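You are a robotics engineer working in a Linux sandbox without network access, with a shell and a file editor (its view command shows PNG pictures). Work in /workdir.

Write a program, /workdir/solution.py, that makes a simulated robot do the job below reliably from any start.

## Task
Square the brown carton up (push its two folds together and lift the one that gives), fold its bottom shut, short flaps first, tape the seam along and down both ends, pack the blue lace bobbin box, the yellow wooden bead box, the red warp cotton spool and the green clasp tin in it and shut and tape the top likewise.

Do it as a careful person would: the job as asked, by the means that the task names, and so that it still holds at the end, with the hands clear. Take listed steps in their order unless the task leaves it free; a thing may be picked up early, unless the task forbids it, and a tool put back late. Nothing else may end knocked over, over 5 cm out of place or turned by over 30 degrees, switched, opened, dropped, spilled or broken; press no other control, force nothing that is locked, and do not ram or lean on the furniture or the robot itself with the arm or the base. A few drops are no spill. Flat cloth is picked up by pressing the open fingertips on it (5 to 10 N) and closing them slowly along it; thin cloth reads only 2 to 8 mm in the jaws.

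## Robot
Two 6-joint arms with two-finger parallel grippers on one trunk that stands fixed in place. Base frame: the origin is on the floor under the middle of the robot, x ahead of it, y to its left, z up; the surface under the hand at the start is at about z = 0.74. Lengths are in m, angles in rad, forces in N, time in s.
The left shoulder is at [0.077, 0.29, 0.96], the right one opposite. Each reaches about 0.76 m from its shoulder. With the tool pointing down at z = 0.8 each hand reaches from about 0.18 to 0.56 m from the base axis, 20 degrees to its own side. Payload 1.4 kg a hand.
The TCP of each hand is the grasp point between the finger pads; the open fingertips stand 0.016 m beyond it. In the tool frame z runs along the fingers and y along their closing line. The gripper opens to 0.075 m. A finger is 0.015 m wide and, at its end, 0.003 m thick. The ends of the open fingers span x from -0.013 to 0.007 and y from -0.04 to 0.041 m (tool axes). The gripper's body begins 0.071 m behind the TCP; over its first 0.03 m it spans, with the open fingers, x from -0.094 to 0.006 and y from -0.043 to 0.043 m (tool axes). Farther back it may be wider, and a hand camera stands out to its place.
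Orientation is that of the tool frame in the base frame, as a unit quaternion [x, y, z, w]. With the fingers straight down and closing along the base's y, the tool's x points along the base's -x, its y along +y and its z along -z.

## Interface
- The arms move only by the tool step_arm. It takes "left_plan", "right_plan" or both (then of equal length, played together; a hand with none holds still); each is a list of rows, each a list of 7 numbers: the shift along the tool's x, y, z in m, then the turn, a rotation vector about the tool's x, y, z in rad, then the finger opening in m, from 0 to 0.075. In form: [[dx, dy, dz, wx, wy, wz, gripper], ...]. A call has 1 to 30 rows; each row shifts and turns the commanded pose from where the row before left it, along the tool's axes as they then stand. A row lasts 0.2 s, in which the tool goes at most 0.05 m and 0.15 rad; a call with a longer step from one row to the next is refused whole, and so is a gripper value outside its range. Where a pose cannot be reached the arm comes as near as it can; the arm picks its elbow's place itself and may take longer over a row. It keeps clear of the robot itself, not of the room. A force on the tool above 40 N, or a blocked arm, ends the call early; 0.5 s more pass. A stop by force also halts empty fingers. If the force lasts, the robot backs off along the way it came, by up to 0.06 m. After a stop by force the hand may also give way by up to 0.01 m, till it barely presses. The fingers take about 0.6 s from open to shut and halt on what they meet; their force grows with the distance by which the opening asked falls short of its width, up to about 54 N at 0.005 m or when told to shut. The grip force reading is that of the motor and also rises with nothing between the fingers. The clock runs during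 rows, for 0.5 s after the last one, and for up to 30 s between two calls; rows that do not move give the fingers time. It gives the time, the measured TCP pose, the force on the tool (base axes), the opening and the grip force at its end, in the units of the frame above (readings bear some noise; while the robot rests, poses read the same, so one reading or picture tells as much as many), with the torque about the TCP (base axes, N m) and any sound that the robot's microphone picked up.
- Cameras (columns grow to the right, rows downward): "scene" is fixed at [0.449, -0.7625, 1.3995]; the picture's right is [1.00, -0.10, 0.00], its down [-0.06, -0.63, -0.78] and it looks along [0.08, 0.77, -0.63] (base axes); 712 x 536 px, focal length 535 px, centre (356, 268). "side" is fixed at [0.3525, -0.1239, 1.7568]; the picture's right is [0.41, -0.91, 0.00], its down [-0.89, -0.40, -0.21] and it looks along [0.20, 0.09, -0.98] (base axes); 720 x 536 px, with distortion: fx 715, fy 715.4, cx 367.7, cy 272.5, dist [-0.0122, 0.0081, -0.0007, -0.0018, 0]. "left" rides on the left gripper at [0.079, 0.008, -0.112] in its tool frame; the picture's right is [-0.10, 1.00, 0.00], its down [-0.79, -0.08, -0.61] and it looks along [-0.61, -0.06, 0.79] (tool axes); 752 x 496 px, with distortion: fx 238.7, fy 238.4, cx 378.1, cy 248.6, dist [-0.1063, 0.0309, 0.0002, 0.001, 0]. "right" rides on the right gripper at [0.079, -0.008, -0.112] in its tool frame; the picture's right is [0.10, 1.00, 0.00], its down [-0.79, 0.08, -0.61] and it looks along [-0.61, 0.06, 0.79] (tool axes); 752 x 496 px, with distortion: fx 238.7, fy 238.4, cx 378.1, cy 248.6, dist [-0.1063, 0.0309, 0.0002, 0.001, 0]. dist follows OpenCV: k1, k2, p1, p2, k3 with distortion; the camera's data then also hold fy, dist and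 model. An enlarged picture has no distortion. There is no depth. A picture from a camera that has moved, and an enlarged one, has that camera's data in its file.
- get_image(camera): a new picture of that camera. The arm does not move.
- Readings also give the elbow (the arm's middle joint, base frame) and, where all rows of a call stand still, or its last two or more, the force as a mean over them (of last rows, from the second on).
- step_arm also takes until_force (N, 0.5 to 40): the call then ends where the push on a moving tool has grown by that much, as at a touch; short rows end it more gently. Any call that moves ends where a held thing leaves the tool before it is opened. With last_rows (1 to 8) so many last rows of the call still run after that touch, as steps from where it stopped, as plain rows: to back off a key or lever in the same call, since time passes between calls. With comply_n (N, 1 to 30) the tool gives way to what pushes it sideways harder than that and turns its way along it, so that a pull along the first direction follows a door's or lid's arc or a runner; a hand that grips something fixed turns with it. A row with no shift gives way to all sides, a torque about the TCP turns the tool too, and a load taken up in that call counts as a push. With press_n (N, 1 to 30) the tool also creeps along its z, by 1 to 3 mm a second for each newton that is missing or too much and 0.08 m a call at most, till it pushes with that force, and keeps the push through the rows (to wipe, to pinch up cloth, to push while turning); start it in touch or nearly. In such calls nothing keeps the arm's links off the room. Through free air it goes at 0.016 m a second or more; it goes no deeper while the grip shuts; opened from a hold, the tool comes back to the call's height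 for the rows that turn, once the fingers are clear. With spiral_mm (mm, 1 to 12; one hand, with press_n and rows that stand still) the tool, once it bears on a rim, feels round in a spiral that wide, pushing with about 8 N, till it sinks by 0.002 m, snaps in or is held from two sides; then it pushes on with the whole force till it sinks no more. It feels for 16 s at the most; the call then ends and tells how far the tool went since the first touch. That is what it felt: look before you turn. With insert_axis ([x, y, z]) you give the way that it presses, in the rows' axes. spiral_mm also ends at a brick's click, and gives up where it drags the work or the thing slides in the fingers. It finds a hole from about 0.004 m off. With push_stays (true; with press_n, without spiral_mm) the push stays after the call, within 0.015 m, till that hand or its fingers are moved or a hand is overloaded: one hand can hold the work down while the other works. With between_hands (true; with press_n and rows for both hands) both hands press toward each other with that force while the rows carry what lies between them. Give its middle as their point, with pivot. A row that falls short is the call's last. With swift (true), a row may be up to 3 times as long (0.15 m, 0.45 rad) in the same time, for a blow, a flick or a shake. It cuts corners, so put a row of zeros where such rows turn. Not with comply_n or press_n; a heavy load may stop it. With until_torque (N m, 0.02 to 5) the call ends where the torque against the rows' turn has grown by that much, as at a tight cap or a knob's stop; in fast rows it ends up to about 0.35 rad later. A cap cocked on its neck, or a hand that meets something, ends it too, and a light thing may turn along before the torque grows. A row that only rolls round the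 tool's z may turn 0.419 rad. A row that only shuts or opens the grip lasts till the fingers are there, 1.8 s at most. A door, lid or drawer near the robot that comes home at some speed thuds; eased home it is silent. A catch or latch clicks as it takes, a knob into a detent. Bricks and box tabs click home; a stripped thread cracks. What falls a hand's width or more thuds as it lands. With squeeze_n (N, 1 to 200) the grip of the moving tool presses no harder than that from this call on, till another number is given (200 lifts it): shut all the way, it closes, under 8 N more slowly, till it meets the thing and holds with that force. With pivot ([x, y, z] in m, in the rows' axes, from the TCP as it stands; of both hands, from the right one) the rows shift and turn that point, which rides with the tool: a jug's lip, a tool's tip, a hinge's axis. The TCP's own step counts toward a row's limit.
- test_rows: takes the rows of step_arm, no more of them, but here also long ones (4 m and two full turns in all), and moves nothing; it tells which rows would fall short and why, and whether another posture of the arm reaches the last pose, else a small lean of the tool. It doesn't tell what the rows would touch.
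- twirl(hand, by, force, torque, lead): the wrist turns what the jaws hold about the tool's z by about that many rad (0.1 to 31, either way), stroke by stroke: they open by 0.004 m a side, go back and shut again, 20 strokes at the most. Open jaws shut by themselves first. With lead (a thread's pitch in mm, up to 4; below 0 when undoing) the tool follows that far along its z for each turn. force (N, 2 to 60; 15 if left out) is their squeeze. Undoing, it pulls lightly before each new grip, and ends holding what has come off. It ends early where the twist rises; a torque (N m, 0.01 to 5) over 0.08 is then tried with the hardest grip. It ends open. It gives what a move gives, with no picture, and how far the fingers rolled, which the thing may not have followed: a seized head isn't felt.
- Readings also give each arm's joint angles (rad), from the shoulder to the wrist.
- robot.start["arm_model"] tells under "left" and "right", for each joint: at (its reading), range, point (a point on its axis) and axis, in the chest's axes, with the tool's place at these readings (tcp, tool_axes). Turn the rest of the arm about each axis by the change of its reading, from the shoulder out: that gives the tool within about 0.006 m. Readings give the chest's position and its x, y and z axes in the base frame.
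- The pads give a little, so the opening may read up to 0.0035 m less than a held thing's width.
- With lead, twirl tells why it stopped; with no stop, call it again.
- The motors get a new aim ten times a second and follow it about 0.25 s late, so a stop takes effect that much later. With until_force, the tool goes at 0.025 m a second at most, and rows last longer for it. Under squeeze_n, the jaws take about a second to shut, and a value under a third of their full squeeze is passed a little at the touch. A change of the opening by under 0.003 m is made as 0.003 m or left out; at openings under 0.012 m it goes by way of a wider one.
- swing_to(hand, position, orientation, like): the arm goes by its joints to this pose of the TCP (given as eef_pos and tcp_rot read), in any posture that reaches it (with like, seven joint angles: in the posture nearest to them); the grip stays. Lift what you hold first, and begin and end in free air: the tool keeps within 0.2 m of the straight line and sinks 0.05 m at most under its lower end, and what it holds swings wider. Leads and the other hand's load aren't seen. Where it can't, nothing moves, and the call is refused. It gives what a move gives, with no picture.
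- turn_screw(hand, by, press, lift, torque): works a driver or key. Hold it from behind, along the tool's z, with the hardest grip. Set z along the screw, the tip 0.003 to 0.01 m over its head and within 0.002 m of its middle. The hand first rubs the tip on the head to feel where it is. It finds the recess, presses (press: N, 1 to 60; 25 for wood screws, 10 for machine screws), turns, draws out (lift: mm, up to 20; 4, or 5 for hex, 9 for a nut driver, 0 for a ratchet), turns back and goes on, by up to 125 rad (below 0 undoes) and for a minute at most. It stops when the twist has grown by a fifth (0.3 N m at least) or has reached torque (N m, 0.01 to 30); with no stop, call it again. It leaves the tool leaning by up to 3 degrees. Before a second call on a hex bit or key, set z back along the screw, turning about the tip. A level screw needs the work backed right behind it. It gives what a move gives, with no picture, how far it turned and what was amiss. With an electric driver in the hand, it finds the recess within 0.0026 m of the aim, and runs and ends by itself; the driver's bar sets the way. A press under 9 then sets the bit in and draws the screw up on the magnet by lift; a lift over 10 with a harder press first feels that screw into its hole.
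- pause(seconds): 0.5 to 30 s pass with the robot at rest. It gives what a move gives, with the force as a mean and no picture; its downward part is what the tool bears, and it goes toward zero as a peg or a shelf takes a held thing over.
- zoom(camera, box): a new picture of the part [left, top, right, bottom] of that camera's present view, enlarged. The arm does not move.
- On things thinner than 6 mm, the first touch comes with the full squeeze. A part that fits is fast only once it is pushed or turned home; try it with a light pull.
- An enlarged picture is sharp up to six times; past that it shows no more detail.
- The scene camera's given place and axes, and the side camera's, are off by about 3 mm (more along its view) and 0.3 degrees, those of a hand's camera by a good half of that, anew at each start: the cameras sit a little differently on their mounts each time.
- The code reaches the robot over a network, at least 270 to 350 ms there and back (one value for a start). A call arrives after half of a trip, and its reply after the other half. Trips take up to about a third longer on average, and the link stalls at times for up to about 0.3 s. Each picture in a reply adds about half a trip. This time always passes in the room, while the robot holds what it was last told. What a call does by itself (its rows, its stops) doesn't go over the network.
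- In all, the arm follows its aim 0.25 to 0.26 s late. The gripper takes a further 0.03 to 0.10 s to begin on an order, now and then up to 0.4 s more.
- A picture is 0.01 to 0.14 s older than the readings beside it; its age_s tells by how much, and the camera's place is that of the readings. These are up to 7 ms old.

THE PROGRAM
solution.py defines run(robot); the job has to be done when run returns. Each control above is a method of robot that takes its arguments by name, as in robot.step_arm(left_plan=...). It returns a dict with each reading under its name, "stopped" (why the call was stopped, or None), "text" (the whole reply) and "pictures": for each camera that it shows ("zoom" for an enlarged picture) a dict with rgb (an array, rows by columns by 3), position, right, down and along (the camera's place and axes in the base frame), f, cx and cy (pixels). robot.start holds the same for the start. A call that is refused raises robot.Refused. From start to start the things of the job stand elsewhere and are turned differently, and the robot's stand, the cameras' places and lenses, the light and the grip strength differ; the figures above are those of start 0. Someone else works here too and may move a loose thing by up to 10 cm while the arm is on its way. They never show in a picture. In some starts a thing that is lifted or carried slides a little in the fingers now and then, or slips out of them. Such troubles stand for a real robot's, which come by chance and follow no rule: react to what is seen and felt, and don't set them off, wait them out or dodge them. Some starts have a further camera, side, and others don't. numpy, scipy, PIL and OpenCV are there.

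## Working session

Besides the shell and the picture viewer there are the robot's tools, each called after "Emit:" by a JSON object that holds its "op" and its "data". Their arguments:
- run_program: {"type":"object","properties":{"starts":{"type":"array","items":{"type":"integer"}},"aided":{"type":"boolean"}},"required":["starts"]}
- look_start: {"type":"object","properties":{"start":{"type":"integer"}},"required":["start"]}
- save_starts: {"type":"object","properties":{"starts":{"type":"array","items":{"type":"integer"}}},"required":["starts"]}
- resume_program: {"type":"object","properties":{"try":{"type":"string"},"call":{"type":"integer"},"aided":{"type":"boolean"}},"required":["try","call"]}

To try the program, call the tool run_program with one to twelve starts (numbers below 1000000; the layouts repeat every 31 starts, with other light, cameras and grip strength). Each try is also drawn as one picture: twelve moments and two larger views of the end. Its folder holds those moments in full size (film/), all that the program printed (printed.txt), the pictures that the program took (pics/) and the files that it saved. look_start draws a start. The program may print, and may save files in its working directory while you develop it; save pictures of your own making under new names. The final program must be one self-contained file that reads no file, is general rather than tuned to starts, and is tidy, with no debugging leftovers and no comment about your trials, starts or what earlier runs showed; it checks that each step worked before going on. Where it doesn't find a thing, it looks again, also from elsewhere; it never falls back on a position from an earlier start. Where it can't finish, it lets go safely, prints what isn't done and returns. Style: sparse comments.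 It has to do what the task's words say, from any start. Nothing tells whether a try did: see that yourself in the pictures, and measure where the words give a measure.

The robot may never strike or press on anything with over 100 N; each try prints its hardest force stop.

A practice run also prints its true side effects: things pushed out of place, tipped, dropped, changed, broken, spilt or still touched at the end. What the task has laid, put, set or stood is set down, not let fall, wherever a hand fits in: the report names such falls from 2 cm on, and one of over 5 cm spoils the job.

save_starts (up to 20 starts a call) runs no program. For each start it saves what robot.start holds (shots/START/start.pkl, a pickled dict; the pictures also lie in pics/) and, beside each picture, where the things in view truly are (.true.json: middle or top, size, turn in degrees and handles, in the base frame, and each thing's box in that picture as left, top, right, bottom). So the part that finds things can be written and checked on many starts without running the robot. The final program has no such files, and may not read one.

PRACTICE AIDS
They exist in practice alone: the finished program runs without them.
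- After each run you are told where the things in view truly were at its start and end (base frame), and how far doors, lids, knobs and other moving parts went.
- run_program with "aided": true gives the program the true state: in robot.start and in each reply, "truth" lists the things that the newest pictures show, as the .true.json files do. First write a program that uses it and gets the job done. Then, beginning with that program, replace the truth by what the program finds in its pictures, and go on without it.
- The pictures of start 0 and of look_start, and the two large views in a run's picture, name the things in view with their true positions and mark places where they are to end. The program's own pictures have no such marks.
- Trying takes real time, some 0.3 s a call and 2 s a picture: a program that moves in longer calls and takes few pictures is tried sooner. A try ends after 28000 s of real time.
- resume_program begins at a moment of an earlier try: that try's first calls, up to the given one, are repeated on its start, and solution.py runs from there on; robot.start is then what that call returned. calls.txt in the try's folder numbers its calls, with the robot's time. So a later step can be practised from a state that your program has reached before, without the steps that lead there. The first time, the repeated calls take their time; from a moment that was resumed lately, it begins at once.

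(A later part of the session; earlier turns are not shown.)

```bash
cd /workdir/src; cat a_base.py b_arm.py c_geo.py
```

```text
import re

import numpy as np
import cv2
from scipy import ndimage
from scipy.linalg import block_diag
from scipy.optimize import differential_evolution
from scipy.spatial import ConvexHull
from scipy.spatial.transform import Rotation as Rot

TABLE = 0.74
UP = np.array([0.0, 0.0, 1.0])
HANDS = ('left', 'right')
OPEN = 0.075
TIP = 0.016
rad = np.radians


class Trouble(Exception):
    """A step went wrong and is to be tried again."""


class Stuck(Exception):
    """A step goes wrong each time."""


def other(hand):
    return HANDS[hand == 'left']


def vec(*a):
    return np.array(a, float)


def unit(v):
    v = np.asarray(v, float)
    return v / np.linalg.norm(v)


def rot(axis, angle):
    return Rot.from_rotvec(unit(axis) * angle).as_matrix()


def frame(z, x):
    """Tool axes with the fingers along z and the camera side as near to x as can be."""
    z = unit(z)
    x = unit(np.asarray(x, float) - z * (z @ x))
    return np.column_stack([x, np.cross(z, x), z])


def heading(a):
    return vec(np.cos(a), np.sin(a), 0)


def bearing(v):
    return np.arctan2(v[1], v[0])


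def wrap(a, period=2 * np.pi):
    return (a + period / 2) % period - period / 2


def mix(a, b, angle):
    return np.cos(angle) * a + np.sin(angle) * b


def cheapest(cost, *bounds):
    found = differential_evolution(lambda x: cost(*x), bounds, popsize=9, maxiter=30, tol=0.02, seed=0, polish=False)
    return found.x, found.fun


class Pose:
    def __init__(self, p, R):
        self.p = np.array(p, float)
        self.R = np.array(R, float)

    def __mul__(self, o):
        return Pose(self.p + self.R @ o.p, self.R @ o.R)

    def __call__(self, x):
        return np.asarray(x, float) @ self.R.T + self.p

    def inv(self):
        return Pose(-self.R.T @ self.p, self.R.T)

    def shifted(self, d):
        return Pose(self.p + d, self.R)

    def back(self, d):
        return Pose(self.p - d * self.R[:, 2], self.R)

    def turned(self, axis, angle, about=None):
        r = rot(axis, angle)
        c = self.p if about is None else np.asarray(about, float)
        return Pose(c + r @ (self.p - c), r @ self.R)

    def toward(self, o, t):
        w = Rot.from_matrix(self.R.T @ o.R).as_rotvec()
        return Pose(self.p + t * (o.p - self.p), self.R @ Rot.from_rotvec(t * w).as_matrix())

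    def gap(self, o):
        return np.linalg.norm(o.p - self.p), Rot.from_matrix(self.R.T @ o.R).magnitude()

    def near(self, o, distance, degrees):
        return (np.array(self.gap(o)) < (distance, rad(degrees))).all()

    @property
    def yaw(self):
        return bearing(self.R[:, 0])


def flat_pose(p, yaw):
    return Pose(p, rot(UP, yaw))


def on_table(x):
    return flat_pose((x[0], x[1], TABLE), x[2])


def numbers(pose):
    return vec(pose.p[0], pose.p[1], pose.yaw)


def tip_pose(tip, z, x):
    return Pose(tip, frame(z, x)).back(TIP)


# ---------------------------------------------------------------- arms

SIDE = {'left': -1, 'right': 1}
UPPER, FORE, CRANK = 0.264, np.hypot(0.245, 0.06), np.arctan2(0.06, 0.245)
LINK, REACH, OFFSET = 0.074, 0.1663, 0.044
LOW = vec(-2.583, -1.536, 0.035, -1.536, 0.035, -2.059)
HIGH = vec(3.019, 2.059, 3.054, 1.536, 3.107, 2.059)
STIFFNESS = vec(320, 320, 320, 18, 12, 10)
LEVEL = np.array([[0, 0, 1], [0, 1, 0], [-1, 0, 0.0]])
# For each arm, as measured at the start: joint zeros, shoulder shift and tool shift.
FAULT = {h: np.zeros(12) for h in HANDS}


def shoulder(hand):
    return vec(0.06, -0.3 * SIDE[hand], 0.96)


def rot_y(a):
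    c, s = np.cos(a), np.sin(a)
    return np.array([[c, 0, s], [0, 1, 0], [-s, 0, c]])


def rot_z(a):
    c, s = np.cos(a), np.sin(a)
    return np.array([[c, -s, 0], [s, c, 0], [0, 0, 1]])


def joints(hand, pose):
    """Joint angles for a tool pose, and how much farther the arm could stretch."""
    s = SIDE[hand]
    w = pose((-OFFSET, 0, -REACH)) - shoulder(hand)
    azimuth = bearing(w)
    local = rot_z(-azimuth) @ pose.R
    z = local[:, 2]
    yaw = np.arcsin(np.clip(z[1], -1, 1))
    pitch = wrap(np.arctan2(-z[2], z[0]) - 1) + 1
    roll = bearing(((rot_y(pitch) @ rot_z(yaw) @ LEVEL).T @ local)[:, 0])
    a, b = np.hypot(w[0], w[1]) - 0.02 - LINK * np.cos(pitch), w[2] + LINK * np.sin(pitch)
    d = np.hypot(a, b)
    bend = np.arccos(np.clip((d * d - UPPER ** 2 - FORE ** 2) / (2 * UPPER * FORE), -1, 0.98))
    lean = np.arctan2(a, b) - np.arctan2(FORE * np.sin(bend), UPPER + FORE * np.cos(bend))
    q = vec(s * azimuth, lean, bend + CRANK, pitch - lean - bend - CRANK + np.pi / 2, np.pi / 2 - s * yaw, s * roll)
    return q, UPPER + FORE - 0.008 - d


def chain(hand, q):
    """Elbow, pitch joint, wrist and tool pose for joint angles."""
    s = SIDE[hand]
    pitch = q[1] + q[2] + q[3] - np.pi / 2
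    out = heading(s * q[0])
    elbow = shoulder(hand) + 0.02 * out + UPPER * mix(UP, out, q[1])
    knuckle = elbow + FORE * mix(UP, out, q[1] + q[2] - CRANK)
    wrist = knuckle + LINK * mix(out, -UP, pitch)
    R = rot_z(s * q[0]) @ rot_y(pitch) @ rot_z(s * (np.pi / 2 - q[4])) @ LEVEL @ rot_z(s * q[5])
    return elbow, knuckle, wrist, Pose(wrist + R @ (OFFSET, 0, REACH), R)


def tool(hand, q):
    return chain(hand, q)[3]


def margin(hand, poses):
    """How far the joints stay from their limits, and from the wrist's dead point."""
    def least(pose):
        q, slack = joints(hand, pose.shifted(-FAULT[hand][6:9]))
        q -= FAULT[hand][:6]
        return min((q - LOW).min(), (HIGH - q).min(), 8 * slack, rad(80) - abs(q[4] - np.pi / 2))
    return min(map(least, poses))


def eased(hand, pose, room=rad(8)):
    """The pose, pitched about the fingertips as little as it takes to lie well within reach."""
    across = np.cross(UP, pose.p - shoulder(hand))
    options = [pose.turned(across, rad(a), pose((0, 0, TIP))) for a in sorted(range(-60, 61, 2), key=abs)]
    return max(options, key=lambda p: min(margin(hand, [p]), room))


def within_reach(hand, pose):
    return pose if margin(hand, [pose]) > rad(1) else eased(hand, pose, rad(2))


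def leaning(hand, pose, force, at=None):
    """The command under which the soft arm, held at pose, pushes with force at a point."""
    q = joints(hand, pose)[0]
    local = pose.inv()(pose((0, 0, TIP)) if at is None else at)
    here = tool(hand, q)(local)
    torque = vec(*[(tool(hand, q + 1e-4 * e)(local) - here) @ force / 1e-4 for e in np.eye(6)])
    return tool(hand, q + torque / STIFFNESS)


def actual(hand, pose, fault):
    """Where a hand truly is, given its reading."""
    true = tool(hand, joints(hand, pose)[0] + fault[:6])
    return Pose(true(fault[9:]) + fault[6:9], true.R)


def nominal(hand, pose):
    fault = FAULT[hand]
    q = joints(hand, Pose(pose(-fault[9:]) - fault[6:9], pose.R))[0] - fault[:6]
    return tool(hand, np.clip(q, np.maximum(LOW + 0.025, vec(-9, -9, CRANK + 0.2, -9, -9, -9)), HIGH - 0.025))


class Arms:
    """Moves the hands by true poses."""

    def __init__(self, robot):
        self.robot = robot
        self.state = robot.start
        FAULT.update({h: np.zeros(12) for h in HANDS})
        self.sent = {h: self.reading(h) for h in HANDS}
        self.cmd = dict(self.sent)
        self.grip = {h: OPEN for h in HANDS}
        self.astray = set()
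        self.things, self.held = {}, {}
        self.heard = ''

    def reading(self, hand):
        return Pose(self.state[hand + '_eef_pos'], Rot.from_quat(self.state[hand + '_tcp_rot']).as_matrix())

    def read(self, hand):
        return actual(hand, self.reading(hand), FAULT[hand])

    def force(self, hand):
        return np.array(self.state[hand + '_ft_force'])

    def opening(self, hand):
        return self.state[hand + '_opening']

    def correct(self, hand, fault):
        FAULT[hand] = fault
        self.cmd[hand] = actual(hand, self.sent[hand], fault)

    def send(self, track, **options):
        """Gives the reason if the call ended early."""
        plans = {}
        for h, poses in track.items():
            steps = [a.inv() * b for a, b in zip([self.sent[h]] + poses, poses)]
            plans[h + '_plan'] = [[*map(float, s.p), *map(float, Rot.from_matrix(s.R).as_rotvec()), float(self.grip[h])]
                                  for s in steps]
        self.state = self.robot.step_arm(**plans, **options)
        self.sent.update({h: poses[-1] for h, poses in track.items()})
        self.heard += self.state.get('heard') or ''
        ended = self.state['stopped'] or ''.join(re.findall('out of reach.*', self.state['text']))
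        if not (ended or all(self.reading(h).near(self.sent[h], 0.09, 30) for h in track)):
            ended = 'it did not follow its rows'
        for h in HANDS:
            if self.state['stopped'] or ended and h in track:
                self.sent[h] = self.reading(h)
                self.astray.add(h)
            self.correct(h, FAULT[h])
        for h, (name, width, _, _) in list(self.held.items()):
            if self.opening(h) < width - 0.012 or f'({h} hand): the held thing left' in ended:
                del self.held[h]
                self.things.pop(name, None)
                raise Trouble(f'the {name} slipped from the fingers')
        return ended

    def play(self, track, loose=False, **options):
        """A row just out of reach is left out. With a loose hold, as on a flap, the rows go on once after it has left the fingers."""
        bridge = ()
        while count := min(30, max(map(len, track.values()))):
            ended = self.send({h: t[:count] for h, t in track.items()}, **options)
            if 'out of reach' in ended and 'other arm' not in ended:
                count = max(int(re.search(r'row (\d+)', ended)[1]), len(bridge) + 1)
            elif 'held thing left' in ended and loose:
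                loose, count = False, int(re.search(r'row (\d+)', ended)[1]) - 1
            elif ended:
                raise Trouble(f'an arm was stopped: {ended}')
            bridge = (0.3, 0.65) if ended else ()
            track = {h: [self.sent[h].toward(p, k) for p in t[count:count + 1] for k in bridge] + t[count:] for h, t in track.items()}

    def follow(self, ways, between, step, turn, grip, rest, **options):
        self.grip.update(grip or {})
        for h in grip or {}:
            ways.setdefault(h, [self.cmd[h]])
        track, last = {h: [self.sent[h]] for h in ways}, dict(self.cmd)
        for k in range(max(map(len, ways.values()))):
            goals = {h: within_reach(h, w[min(k, len(w) - 1)]) for h, w in ways.items()}
            legs = {h: between(h, last[h], goals[h]) for h in ways}
            n = 1
            while True:
                rows = {h: track[h][-1:] + [nominal(h, leg(i / n)) for i in range(1, n + 1)] for h, leg in legs.items()}
                worst = max(max(d / step, a / turn) for r in rows.values() for d, a in map(Pose.gap, r, r[1:]))
                worst = max(worst, *[np.abs(np.diff([joints(h, p)[0][:3] for p in r], axis=0)).max() / 0.135 for h, r in rows.items()])
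                if worst <= 1.0001:
                    break
                if n > 150:
                    raise Trouble('no smooth way for an arm')
                n = max(n + 1, int(n * worst))
            last = goals
            for h in ways:
                track[h] += rows[h][1:]
        self.play({h: t[1:] + t[-1:] * rest for h, t in track.items()}, **options)

    @staticmethod
    def ways(left, right):
        return {h: [w] if isinstance(w, Pose) else list(w) for h, w in zip(HANDS, (left, right)) if w is not None}

    def move(self, left=None, right=None, step=0.025, turn=0.12, grip=None, rest=0, **options):
        """Straight legs through the given poses; both hands keep in step."""
        self.follow(self.ways(left, right), lambda h, a, b: lambda t: a.toward(b, t), step, turn, grip, rest, **options)

    def travel(self, left=None, right=None, step=0.048, turn=0.145, grip=None, rest=0, **options):
        """Like move, with each leg even in the joint angles."""
        def between(h, a, b):
            qa, qb = joints(h, a)[0], joints(h, b)[0]
            return lambda t: a if t == 0 else b if t == 1 else tool(h, qa + t * (qb - qa))
        self.follow(self.ways(left, right), between, step, turn, grip, rest, **options)

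    def reset(self, hand, pose=None):
        """In free air: makes the robot's commanded pose a known one again, where the hand is or at a reading."""
        like = np.insert(joints(hand, pose)[0], 2, 0).tolist() if pose else list(self.state[hand + '_joint angles'])
        pose = pose or self.reading(hand)
        self.state = self.robot.swing_to(hand=hand, position=pose.p.tolist(), orientation=Rot.from_matrix(pose.R).as_quat().tolist(), like=like)
        self.sent[hand] = pose
        self.correct(hand, FAULT[hand])
        self.astray.discard(hand)

    def pause(self, seconds):
        self.state = self.robot.pause(seconds=seconds)

    def jaws(self, hand, opening, squeeze=200):
        self.move(grip={hand: opening}, rest=2, squeeze_n=squeeze)


# ---------------------------------------------------------------- room for the hands

PLATFORM = flat_pose((-0.03, 0, 0.8), 0), (0.2, 0.43, 0.05)
WALL = flat_pose((0, 0.76, 1), 0), (1, 0.3, 1)
NOTHING = np.zeros((0, 4))


def hand_balls(opening=0.0):
    """The hand as balls (x, y, z, radius) in the tool frame."""
    balls = []
    for s in (-1, 1):
        y = s * opening / 2
        balls += [(x, y + s * r, z, r) for z, r, xs in ((0.013, 0.002, (0.005, -0.011)), (-0.005, 0.0045, (0.003, -0.013)),
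                                                        (-0.025, 0.0075, (0, -0.02)), (-0.045, 0.011, (-0.004, -0.035)),
                                                        (-0.062, 0.014, (-0.008, -0.035, -0.064))) for x in xs]
        balls += [(x, s * 0.031, -0.085, 0.013) for x in (-0.006, -0.044, -0.082)]
    balls += [(x, 0, -0.085, 0.013) for x in (-0.006, -0.082)]
    balls += [(-0.044, 0, z, 0.033) for z in (-0.115, -0.14)] + [(-0.044, 0, -0.17, 0.045)]
    balls += [(0.079, 0, -0.112, 0.02), (0.05, 0, -0.12, 0.008), (0.025, 0, -0.127, 0.008), (0, 0, -0.133, 0.008)]
    return np.array(balls)


def placed(pose, balls):
    return np.column_stack([pose(balls[:, :3]), balls[:, 3]])


def arm_balls(hand, pose, opening=0.0, load=NOTHING):
    elbow, knuckle, wrist, _ = chain(hand, joints(hand, pose)[0])
    motor = wrist + 0.062 * np.cross(unit(wrist - knuckle), unit(np.cross(UP, wrist - shoulder(hand))))
    links = [(*(knuckle + wrist) / 2, 0.045), (*motor, 0.037)] + [(*(knuckle + t * (elbow - knuckle)), 0.042) for t in np.linspace(0, 1, 5)]
    links += [(*(elbow + t * (shoulder(hand) - elbow)), 0.045) for t in (0.2, 0.4, 0.6, 0.8, 1)]
    return np.vstack([placed(pose, hand_balls(opening)), placed(pose, load), links])


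def clear_of_box(balls, pose, half):
    d = np.abs(pose.inv()(balls[:, :3])) - half
    return (np.linalg.norm(np.maximum(d, 0), axis=1) + np.minimum(d.max(axis=1), 0) - balls[:, 3]).min()


def clear_of_balls(a, b):
    return (np.linalg.norm(a[:, None, :3] - b[None, :, :3], axis=2) - a[:, None, 3] - b[None, :, 3]).min()


def clear_of_room(balls, boxes):
    return min([(balls[:, 2] - balls[:, 3]).min() - TABLE] + [clear_of_box(balls, *b) for b in boxes])


def route(hand, start, goal, boxes, avoided, opening, load):
    """Poses to pass on the way, even in the joint angles, that keep clear of the boxes and the other arm."""
    def room(pose):
        balls = arm_balls(hand, pose, opening, load)
        return min(clear_of_room(balls, boxes), clear_of_balls(balls, avoided))

    ends = [(p.p, room(p)) for p in (start, goal)]

    def worst(way):
        q = [joints(hand, p)[0] for p in [start] + way]
        found = 1.0
        for a, b in zip(q, q[1:]):
            for t in np.linspace(0, 1, 3 + int(np.abs(b - a).max() / 0.12))[1:]:
                pose = tool(hand, a + t * (b - a))
                need = min([0.035] + [c + 0.25 * np.linalg.norm(pose.p - p) - 0.004 for p, c in ends])
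                found = min(found, room(pose) - need)
        return found

    def lifted(pose, up, home):
        return eased(hand, pose.shifted(up * UP + home * unit((shoulder(hand) - pose.p) * (1, 1, 0))))

    options = [[goal]]
    for up, home in (0.05, 0), (0.1, 0), (0.15, 0.03), (0.2, 0.06), (0.1, 0.1), (0.25, 0.1):
        top = max(start.p[2], goal.p[2]) + up - 0.05
        a, b = [lifted(p, max(top - p.p[2], up / 2), home) for p in (start, goal)]
        middle = lifted(tool(hand, (joints(hand, start)[0] + joints(hand, goal)[0]) / 2), up, home)
        options += [w for w in ([middle, goal], [a, goal], [b, goal], [a, b, goal], [a, middle, b, goal]) if margin(hand, w[:-1]) > rad(2)]
    best, most = None, -1.0
    for way in options:
        found = worst(way)
        if found > most:
            best, most = way, found
        if most >= 0:
            break
    return best, most


def go(A, boxes, grip=None, **goals):
    """Takes the hands through free air to their goals."""
    ways = {}
    for h, goal in goals.items():
        o = other(h)
        there, bound = [arm_balls(o, p, A.grip[o], A.load[o]) for p in (A.cmd[o], goals.get(o, A.cmd[o]))]
        opening = (grip or {}).get(h, A.grip[h])
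        ways[h], room = route(h, A.cmd[h], goal, boxes, np.vstack([there, bound]), max(A.grip[h], opening), A.load[h])
        if room < -0.015 and len(goals) > 1:
            for h in sorted(goals, key=lambda h: SIDE[h] * (goals[h].p[1] - A.cmd[h].p[1])):
                go(A, boxes, grip and {h: grip.get(h, A.grip[h])}, **{h: goals[h]})
            return
        mine = arm_balls(h, goal, opening)
        ends = clear_of_room(mine, boxes), clear_of_balls(mine, bound)
        if room < -0.012 or ends[0] < 0.004 or ends[1] < 0.03:
            log('   !!route', h, len(ways[h]), round(room, 3), np.round(ends, 3))
        if room < -0.04 or ends[1] < 0.005 or clear_of_box(mine, *WALL) < -0.02:
            raise Trouble(f'the {h} arm has no free way')
    if ways:
        A.travel(**ways, grip=grip)
    for h in A.astray & set(goals):
        A.reset(h)
        A.travel(**{h: goals[h]})
```

```bash
cd /workdir/src; cat e_find.py f_things.py
```

```text
# ---------------------------------------------------------------- finding things

CELL = 0.005
GRID = np.stack(np.meshgrid(np.arange(-0.12, 0.95, CELL), np.arange(-0.8, 0.6, CELL), indexing='ij'), axis=-1)
FAULT_SPREAD = vec(0.008, 0.015, 0.02, 0.035, 0.025, 0.045, 0.008, 0.008, 0.008, 0.004, 0.004, 0.004)
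SURVEY = {'left': rad([(26, 8, 94, 62, 86, -51), (-1, 10, 109, 44, 54, -87), (81, 9, 134, 36, 145, -93),
                       (75, -1, 140, 13, 136, -83), (-8, -23, 147, 44, 40, 87), (37, 27, 86, 54, 90, 40)]),
          'right': rad([(18, 10, 100, 59, 94, -33), (7, 5, 124, 33, 77, -85), (62, -29, 147, 58, 139, -102),
                        (40, -7, 114, 61, 130, 14), (-15, 31, 88, 76, 52, 93), (-30, -2, 151, 8, 39, 96)])}


class Plan:
    """The table from above, put together from several views."""

    def __init__(self, views, height=0.02):
        points = np.dstack([GRID, np.full(GRID.shape[:2], TABLE + height)])
        self.colours = [v.colours(points) for v in views]
        self.weights = [v.sees(points.reshape(-1, 3)).reshape(GRID.shape[:2]) * v.focal[0] ** 2 * max(v.pose.p[2] - TABLE - height, 0)
                        / np.linalg.norm(points - v.pose.p, axis=2) ** 3 for v in views]

    def share(self, test):
        return (sum(w * test(c) for c, w in zip(self.colours, self.weights)) / (sum(self.weights) + 1e-9)).astype(np.float32)

    def spots(self, parts, period=np.pi):
        """The likeliest places of a thing on the grey table, best first."""
        parts = [(np.vstack(solids), self.share(paint.covers)) for solids, paint, _ in parts if isinstance(paint, Paint)]
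        span = int(max(np.linalg.norm(corners[:, :2], axis=1).max() for corners, _ in parts) / CELL) + 6
        yaws = np.arange(0, period, rad(6 if span > 25 else 18))
        scores = np.zeros((len(yaws), *GRID.shape[:2]))
        for score, yaw in zip(scores, yaws):
            for corners, share in parts:
                inside = np.zeros((2 * span + 1,) * 2, np.uint8)
                corners = flat_pose((0, 0, 0), yaw)(corners)[:, 1::-1] / CELL + span
                cv2.fillConvexPoly(inside, cv2.convexHull(np.rint(corners).astype(np.int32)), 1)
                around = cv2.dilate(inside, np.ones((11, 11))) - inside
                score += cv2.filter2D(share, -1, inside / inside.sum() - around / around.sum(), borderType=cv2.BORDER_CONSTANT)
        best = scores.max(axis=0) * np.minimum(ndimage.uniform_filter(self.share(GREY.covers), 2 * span + 9) / 0.35, 1)
        peaks = np.argwhere((best == ndimage.maximum_filter(best, 15)) & (best > 0.04))
        peaks = sorted(map(tuple, peaks), key=lambda p: -best[p])[:8]
        log('   spots', [(GRID[p], round(best[p], 2)) for p in peaks])
        return [on_table((*GRID[p], yaws[scores[:, p[0], p[1]].argmax()])) for p in peaks]


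def slots_side(views, pose):
    """The flat carton's pose, turned so that the slots of its upper layer lie on its left half."""
    def darkness(y):
        total = 0
        for v in views:
            line = pose([(x, y, 0.01) for x in (-0.11, -0.09, -0.07, 0.07, 0.09, 0.11)])
            across = line[v.sees(line)][:, None] + np.arange(-0.012, 0.0121, 0.001)[:, None] * pose.R[:, 1]
            light = v.sample(v.rgb, v.project(across))[..., 0]
            total += (1 - light.min(axis=1) / (np.median(light, axis=1) + 1)).sum()
        return total
    return pose if darkness(0.03) > darkness(-0.03) else pose.turned(UP, np.pi)


def locate(views, parts, guess, spread=(0.015, 0.15), reach=24):
    place = lambda x: on_table(x) * on_table(numbers(guess)).inv() * guess
    fit = Fit(views, lambda x: moved(place(x), parts), numbers(guess), np.repeat(spread, (2, 1))).solve(reach)
    return place(fit.x), fit


def find(views, name, known, plan=None):
    """The thing's pose on the table, or None."""
    plan = plan or Plan(views)
    if name == 'gun':
        guesses = [g * lie for lie in (ON_PLATE, ON_HUB, ON_EDGE) for g in plan.spots(moved(lie, SHAPES[name]), 2 * np.pi)[:3]]
    else:
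        gun = [bounds(known['gun'], SHAPES['gun'])] if name in ITEMS and 'gun' in known else []
        guesses = [g for g in plan.spots(SHAPES[name]) if clear_of_room(vec((*g.p + 0.02 * UP, 0)), gun) > 0][:3]
    best, most = None, 0.4
    for guess in guesses:
        turns = rad([0, 45, 90, 135] if name in ITEMS and name not in ROUND else [0])
        pose, fit = max((locate(views, SHAPES[name], guess.turned(UP, a), (0.012, 0.2)) for a in turns), key=lambda found: found[1].support)
        if name == 'carton':
            pose, fit = locate(views, SHAPES[name], slots_side(views, pose), (0.005, 0.03), 8)
        log('   find', name, numbers(pose), round(pose.R[2, 2]), round(fit.support, 2), int(fit.hits.sum()))
        if fit.support > most and fit.hits.sum() > 15:
            best, most = pose, fit.support
        if most > 0.6:
            break
    return best


def table_map(views, things):
    """For each cell of the grid, how far inside the table's open top it lies."""
    def hull(cells):
        return cv2.fillConvexPoly(np.zeros(GRID.shape[:2], np.uint8), cv2.convexHull(np.rint(cells[:, ::-1]).astype(np.int32)), 1) > 0

    grey = Plan(views, 0).share(lambda c: GREY.covers(c) & (np.abs(np.log(c[..., 1] + 0.01)) < 0.45)) > 0.5
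    covered = {name: hull((pose(np.vstack([s for solids, _, _ in SHAPES[name] for s in solids]))[:, :2] - GRID[0, 0]) / CELL)
               for name, pose in things.items()}
    top = grey | ndimage.binary_dilation(np.any(list(covered.values()), axis=0), iterations=3)
    parts = ndimage.label(ndimage.binary_opening(top, iterations=3))[0]
    top = parts == np.median(parts[covered['carton']])
    top = ndimage.binary_fill_holes(top) & hull(np.argwhere(ndimage.binary_opening(top & grey, iterations=3)))
    return ndimage.distance_transform_edt(top) * CELL


def find_leaflet(views):
    """A box for the leaflet that leans on the table, in a list; the list is empty if there is none."""
    def sheet(x):
        return on_table(x) * Pose((0, 0, 0), rot_y(rad(30))) * flat_pose((0, 0, 0.1485), 0)

    pale = Plan(views, 0).share(lambda c: (hue_and_depth(c)[1] < 0.22) & (c[..., 1] > 1.25))
    yaws, scores = rad(np.arange(-70, 41, 4)), []
    for yaw in yaws:
        foot, around = np.zeros((2, 111, 111))
        for mask, points in (foot, np.mgrid[0.01:0.01:1j, -0.2:0.2:30j]), (around, np.mgrid[-0.02:-0.02:1j, -0.2:0.2:20j]), \
                            (around, np.mgrid[-0.01:0.02:5j, -0.24:0.24:2j]):
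            mask[tuple(np.rint(rot_z(yaw)[:2, :2] @ points.reshape(2, -1) / CELL + 55).astype(int))] = 1
        scores.append(cv2.filter2D(pale, -1, foot / foot.sum() - around / around.sum(), borderType=cv2.BORDER_CONSTANT))
    k, *cell = np.unravel_index(np.argmax(scores), np.shape(scores))
    fit = Fit(views, lambda x: [([sheet(x)(CUBE * (0.001, 0.21, 0.1485))], Label(), [])], (*GRID[tuple(cell)], yaws[k]), (0.015, 0.015, 0.06)).solve()
    log('   leaflet', np.max(scores), GRID[tuple(cell)], yaws[k], fit.x, fit.support)
    return [(sheet(fit.x) * flat_pose((0.03, 0, 0), 0), vec(0.03, 0.21, 0.1485))] * int(fit.support > 0.3)


class Robot(Arms):
    """The arms and the cameras, and where the things are."""

    def __init__(self, robot):
        super().__init__(robot)
        pictures = robot.start['pictures']
        self.mount = {h: self.reading(h).inv() * camera_pose(pictures[h]) for h in HANDS}
        self.fixed = {c: (camera_pose(p), (0.003, 0.005)) for c, p in pictures.items() if c not in HANDS}
        self.packed, self.doubts, self.leaflet = {}, [], []
        self.carton = self.table = self.home = self.squaring = self.taping = None
        self.load = {h: NOTHING for h in HANDS}

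    def view(self, camera, pic):
        balls = {h: arm_balls(h, self.read(h), self.opening(h), self.load[h]) for h in HANDS}
        if camera in self.fixed:
            pose, slack = self.fixed[camera]
            return View(pic, pose, np.vstack(list(balls.values())) + (0, 0, 0, 0.018), camera, slack)
        pose = self.read(camera) * self.mount[camera]
        own = balls.pop(camera)
        own = own[np.linalg.norm(own[:, :3] - pose.p, axis=1) > own[:, 3] + 0.078] + (0, 0, 0, 0.008)
        view = View(pic, pose, np.vstack([own, balls.popitem()[1] + (0, 0, 0, 0.018)]), camera)
        view.reading = self.reading(camera)
        return view

    def inland(self, points):
        return ndimage.map_coordinates(self.table, ((np.atleast_2d(points)[:, :2] - GRID[0, 0]) / CELL).T, order=0)

    def look(self, *cameras):
        return [self.view(c, self.robot.get_image(camera=c)['pictures'][c]) for c in cameras]

    def aim(self, view, fault):
        return actual(view.name, view.reading, fault) * self.mount[view.name]

    def adopt(self, hand, fault, views):
        self.correct(hand, fault)
        for v in views:
            if v.name == hand:
                pose = self.aim(v, fault)
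                v.balls, v.pose = placed(pose * v.pose.inv(), v.balls), pose

    def calibrate(self, views):
        """Finds the things, and from their outlines in all views the faults of the arms."""
        carton = Plan(views, 0.01).spots(SHAPES['carton'])
        if not carton:
            raise Trouble('no flat carton is in sight')
        x, spread = numbers(carton[0]), (0.012, 0.012, 0.06)
        for h in 'right', 'left':
            fit = Fit([v for v in views if v.name == h or v.name in self.fixed], lambda x: moved(on_table(x), SHAPES['carton']),
                      np.r_[x, np.zeros(12)], np.r_[spread, FAULT_SPREAD],
                      lambda x, v: self.aim(v, x[3:]) if v.name == h else v.pose).solve(42)
            log('   arm', h, fit.x, fit.support)
            x, spread = fit.x[:3], (0.004, 0.004, 0.015)
            self.adopt(h, fit.x[3:], views)
        plan, found = Plan(views), {}
        for name in SHAPES:
            if pose := find(views, name, found, plan):
                found[name] = pose
        if 'carton' not in found:
            raise Trouble('the flat carton is not seen clearly')
        faults = lambda x, h: x[12:24] if h == 'right' else x[:12]
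        fit = Fit(views, lambda x: [p for k, name in enumerate(found) for p in moved(on_table(x[24 + 3 * k:]), SHAPES[name])],
                  np.r_[np.zeros(24), np.ravel([numbers(p) for p in found.values()])],
                  np.r_[FAULT_SPREAD, FAULT_SPREAD, (0.02, 0.02, 0.1) * len(found)],
                  lambda x, v: self.aim(v, faults(x, v.name)) if v.name in HANDS else v.pose)
        fit.all[:24] = np.r_[FAULT['left'], FAULT['right']]
        fit.improve(12).improve(6).improve(4)
        log('   all', fit.x[:12], fit.x[12:24], round(fit.support, 2), (fit.hits.sum(axis=1) / (fit.counts.sum(axis=1) + 1)).round(2))
        for h in HANDS:
            self.adopt(h, faults(fit.x, h), views)
        for k, v in enumerate(views):
            if v.name in self.fixed:
                self.fixed[v.name] = fit.camera(k), (0.0015, 0.0015)
        self.things.update({name: on_table(fit.x[24 + 3 * k:]) for k, name in enumerate(found)})
        self.table, self.leaflet = table_map(views, self.things), find_leaflet(views)

    def feel(self, **poses):
        """Lowers the fingertips onto the table, and corrects their length by the height at which they bear."""
        self.move(**{h: p.shifted(0.008 * UP) for h, p in poses.items()}, step=0.02)
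        for depth in np.arange(0.002, 0.025, 0.005):
            self.move(**{h: p.shifted(-depth * UP) for h, p in poses.items()}, rest=1)
            for h in [h for h, p in poses.items() if self.read(h).p[2] - p.p[2] + depth > 0.0055]:
                tips = placed(self.read(h), hand_balls(self.opening(h)))
                longer = ((tips[:, 2] - tips[:, 3]).min() - TABLE) / -poses.pop(h).R[2, 2]
                log('   longer', h, longer)
                self.mount[h] = self.mount[h].shifted((0, 0, -longer))
                self.correct(h, FAULT[h] + longer * np.eye(12)[11])
            if not poses:
                return
        raise Trouble('a fingertip found no table to stand on')

    def survey(self):
        views = [self.view(c, pic) for c, pic in self.robot.start['pictures'].items()]
        for left, right in zip(SURVEY['left'], SURVEY['right']):
            go(self, [PLATFORM, (flat_pose((0.5, 0, TABLE), 0), (0.5, 0.8, 0.06))], left=tool('left', left), right=tool('right', right))
            views += self.look(*HANDS)
        return views


# ---------------------------------------------------------------- loose things

def seek(A, name):
    """Looks for a thing around its last place, then all over the table."""
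    last = [A.things.pop(name).p] if name in A.things else []
    for target in last + [vec(0.48, y, TABLE) for y in (0.18, -0.45, -0.1)]:
        hand = min(HANDS, key=lambda h: abs(target[1] - shoulder(h)[1]))
        rest(A, other(hand))
        go(A, room(A), **{hand: watching(hand, target + 0.06 * UP, 0.24, rad(35))})
        pose = find(look_all(A), name, A.things)
        if pose:
            A.things[name] = pose
            return
    raise Trouble(f'the {name} is nowhere to be seen')


def whereabouts(A, name):
    if name not in A.things:
        seek(A, name)
    return A.things[name]


def spot(A, name, *cameras):
    """Measures a thing's place anew; tells whether it is about where it was."""
    before = A.things[name]
    pose, fit = locate(A.look(*cameras), SHAPES[name], before, (0.012, 1e-3 if name in ROUND else 0.15))
    log('   spot', name, numbers(before), numbers(pose), round(fit.support, 2), int(fit.hits.sum()), true_of(A, name))
    if fit.support > 0.4:
        A.things[name] = pose
    else:
        seek(A, name)
    return fit.support > 0.4 and pose.near(before, 0.014, 12)


def take(A, hand, name, width, pose, opening):
    """Grips a thing after a last look at it; gives the pose of the grip."""
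    grip = A.things[name].inv() * pose
    go(A, room(A), {hand: opening}, **{hand: eased(hand, pose.back(0.075), rad(3))})
    if not spot(A, name, hand):
        raise Trouble(f'the {name} has moved')
    pose = A.things[name] * grip
    A.move(**{hand: pose.back(0.035)})
    error = np.clip(A.read(hand).p - A.cmd[hand].p, -0.006, 0.006)
    A.move(**{hand: pose.shifted(-0.7 * error)}, step=0.015, rest=1)
    A.jaws(hand, 0, 30 if name in ROUND else 12 if name in ITEMS else 200)
    if not -0.008 < A.opening(hand) - width < 0.018:
        raise Trouble(f'the fingers missed the {name}')
    A.held[hand] = name, width, pose, opening
    return pose


def release(A, hand, pose):
    opening = A.held.pop(hand)[3]
    A.load[hand] = NOTHING
    A.jaws(hand, opening)
    A.move(**{hand: eased(hand, pose.back(0.075), rad(3))})


def set_down(A, hand, pose):
    """Lowers the load till the table bears it; it may hang lower in the fingers than it was taken."""
    for height, step in (0.02, 0.025), (0.009, 0.011), (-0.001, 0.007):
        A.move(**{hand: pose.shifted(height * UP)}, step=step, rest=int(height < 0))
        if A.read(hand).p[2] > A.cmd[hand].p[2] + 0.0065:
            break
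    release(A, hand, pose)


def outline_points(name, pose):
    centre, half = bounds(pose, SHAPES[name])
    grid = np.mgrid[-1:1:9j, -1:1:5j, 0:1].reshape(3, -1).T
    return np.column_stack([centre(grid * half)[:, :2], np.full(len(grid), TABLE + 0.005), np.zeros(len(grid))])


def free_place(A, name, wish, gap, taken=()):
    """A place near the wish where a thing lies on the table, outside the taken areas and if possible that far from all else."""
    boxes, best, least = room(A, name), None, 1.0
    for shift in sorted(np.mgrid[-0.24:0.25:0.015, -0.24:0.25:0.015, 0:1].reshape(3, -1).T, key=np.linalg.norm):
        points, far = outline_points(name, wish.shifted(shift)), np.linalg.norm(shift)
        if far < least and np.percentile(A.inland(points), 15) > 0.016 and all(clear_of_box(points, *box) > 0.014 for box in taken):
            lack = max(0, 1 - min(clear_of_box(points, *box) for box in boxes) / gap)
            if lack < 0.55 and far + 0.12 * lack < least:
                best, least = wish.shifted(shift), far + 0.12 * lack
    if best is None:
        raise Trouble(f'the table has no room for the {name}')
    return best


def hardship(hand, pose, opening, boxes, gap=0.006):
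    """Zero for a pose well within reach and clear of everything, one at the limit of either."""
    clear = clear_of_room(arm_balls(hand, pose, opening), boxes)
    return max(0, 1 - margin(hand, [pose]) / rad(9)) ** 2 + max(0, 1 - clear / gap) ** 2


def item_grip(name, pitch, depth, along=0.0):
    R = frame(mix(-UP, heading(0), pitch), -heading(0))
    return Pose(vec(along, 0, ITEMS[name][1][2] - depth) + R @ (0.003, 0, -0.008), R)


def plan_shift(A, hand, name, goal):
    """The easiest way to move an item; a box that lies awkwardly far out is taken askew."""
    _, width, height = ITEMS[name][1]
    boxes = room(A, name)
    resting = arm_balls(other(hand), rest_pose(other(hand)), OPEN)

    def way(spin, pitch, side, askew, opening, depth, swing):
        start = A.things[name].turned(UP, spin if name in ROUND else np.pi * round(spin / np.pi))
        grip, pad, end = item_grip(name, pitch, depth), start((0, 0, height - depth)), goal.turned(UP, swing)
        return start, (start * grip).turned(start.R[:, 0], side, pad).turned(UP, askew, pad), end, end * grip

    def cost(spin, pitch, side, askew, opening, depth, swing):
        start, pick, _, put = way(spin, pitch, side, askew, opening, depth, swing)
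        wishes = pitch / 1.2, side / 0.3, askew / 0.4, (0.018 - depth) / 0.02, loose * wrap(swing, np.pi) / 0.6
        poses = put, put.back(0.075), pick.back(0.075)
        apart = min(clear_of_balls(arm_balls(hand, p, opening), resting) for p in poses[1:])
        return (np.square(wishes).sum() + 3 * max(0, 1 - apart / 0.035) ** 2 + 3 * sum(hardship(hand, p, opening, boxes) for p in poses)
                + 3 * hardship(hand, pick, opening, boxes + [bounds(start, SHAPES[name])]))

    loose = name not in ROUND
    x, price = cheapest(cost, (-np.pi, np.pi), (-0.5, 1.05), (-0.4 * loose, 0.4 * loose), (-0.55 * loose, 0.55 * loose),
                        (width + 0.012, min(OPEN, width + 0.03)), (0.008, 0.02), (-np.pi, np.pi))
    log('   plan', hand, name, numbers(A.things[name])[:2].round(2), goal.p[:2].round(2), np.degrees(x[[1, 2, 3, 6]]).round(), x[4:6], round(price, 2))
    return price, *way(*x)[1:], x[4]


def shift_item(A, name, goals):
    width = ITEMS[name][1][1]
    for _ in range(4):
        plans = {h: plan_shift(A, h, name, goals[h]) for h in HANDS}
        hand = min(HANDS, key=lambda h: plans[h][0] + 0.2 * SIDE[h])
        _, pick, end, put, opening = plans[hand]
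        rest(A, other(hand))
        pick, start = take(A, hand, name, width, pick, opening), A.things[name]
        if A.opening(hand) < width + 0.004:
            break
        # Caught by its corners only, it is drawn nearer over the table.
        A.things[name] = free_place(A, name, start.shifted(0.07 * heading(bearing(shoulder(hand) - start.p))), 0.008)
        pick = pick.shifted(A.things[name].p - start.p)
        A.move(**{hand: pick}, step=0.012)
        release(A, hand, pick)
        spot(A, name, hand)
    else:
        raise Trouble(f'the {name} gives no hold')
    A.load[hand] = item_balls(name, put.inv() * end)
    A.move(**{hand: eased(hand, pick.shifted(0.065 * UP), rad(3))})
    go(A, room(A, name), **{hand: eased(hand, put.shifted(0.065 * UP), rad(3))})
    set_down(A, hand, put)
    A.things[name] = end
    spot(A, name, hand)


def item_balls(name, pose):
    length, width, height = ITEMS[name][1]
    return placed(pose, np.array([(x, 0, height / 2, 0.55 * width) for x in np.linspace(-0.5, 0.5, 3) * (length - width)]))


def rest_pose(hand):
    return watching(hand, vec(0.47, -0.285 * SIDE[hand], TABLE), 0.26, rad(25))


def rest(A, hand):
    if not A.cmd[hand].near(rest_pose(hand), 0.02, 10):
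        go(A, room(A), **{hand: rest_pose(hand)})
```

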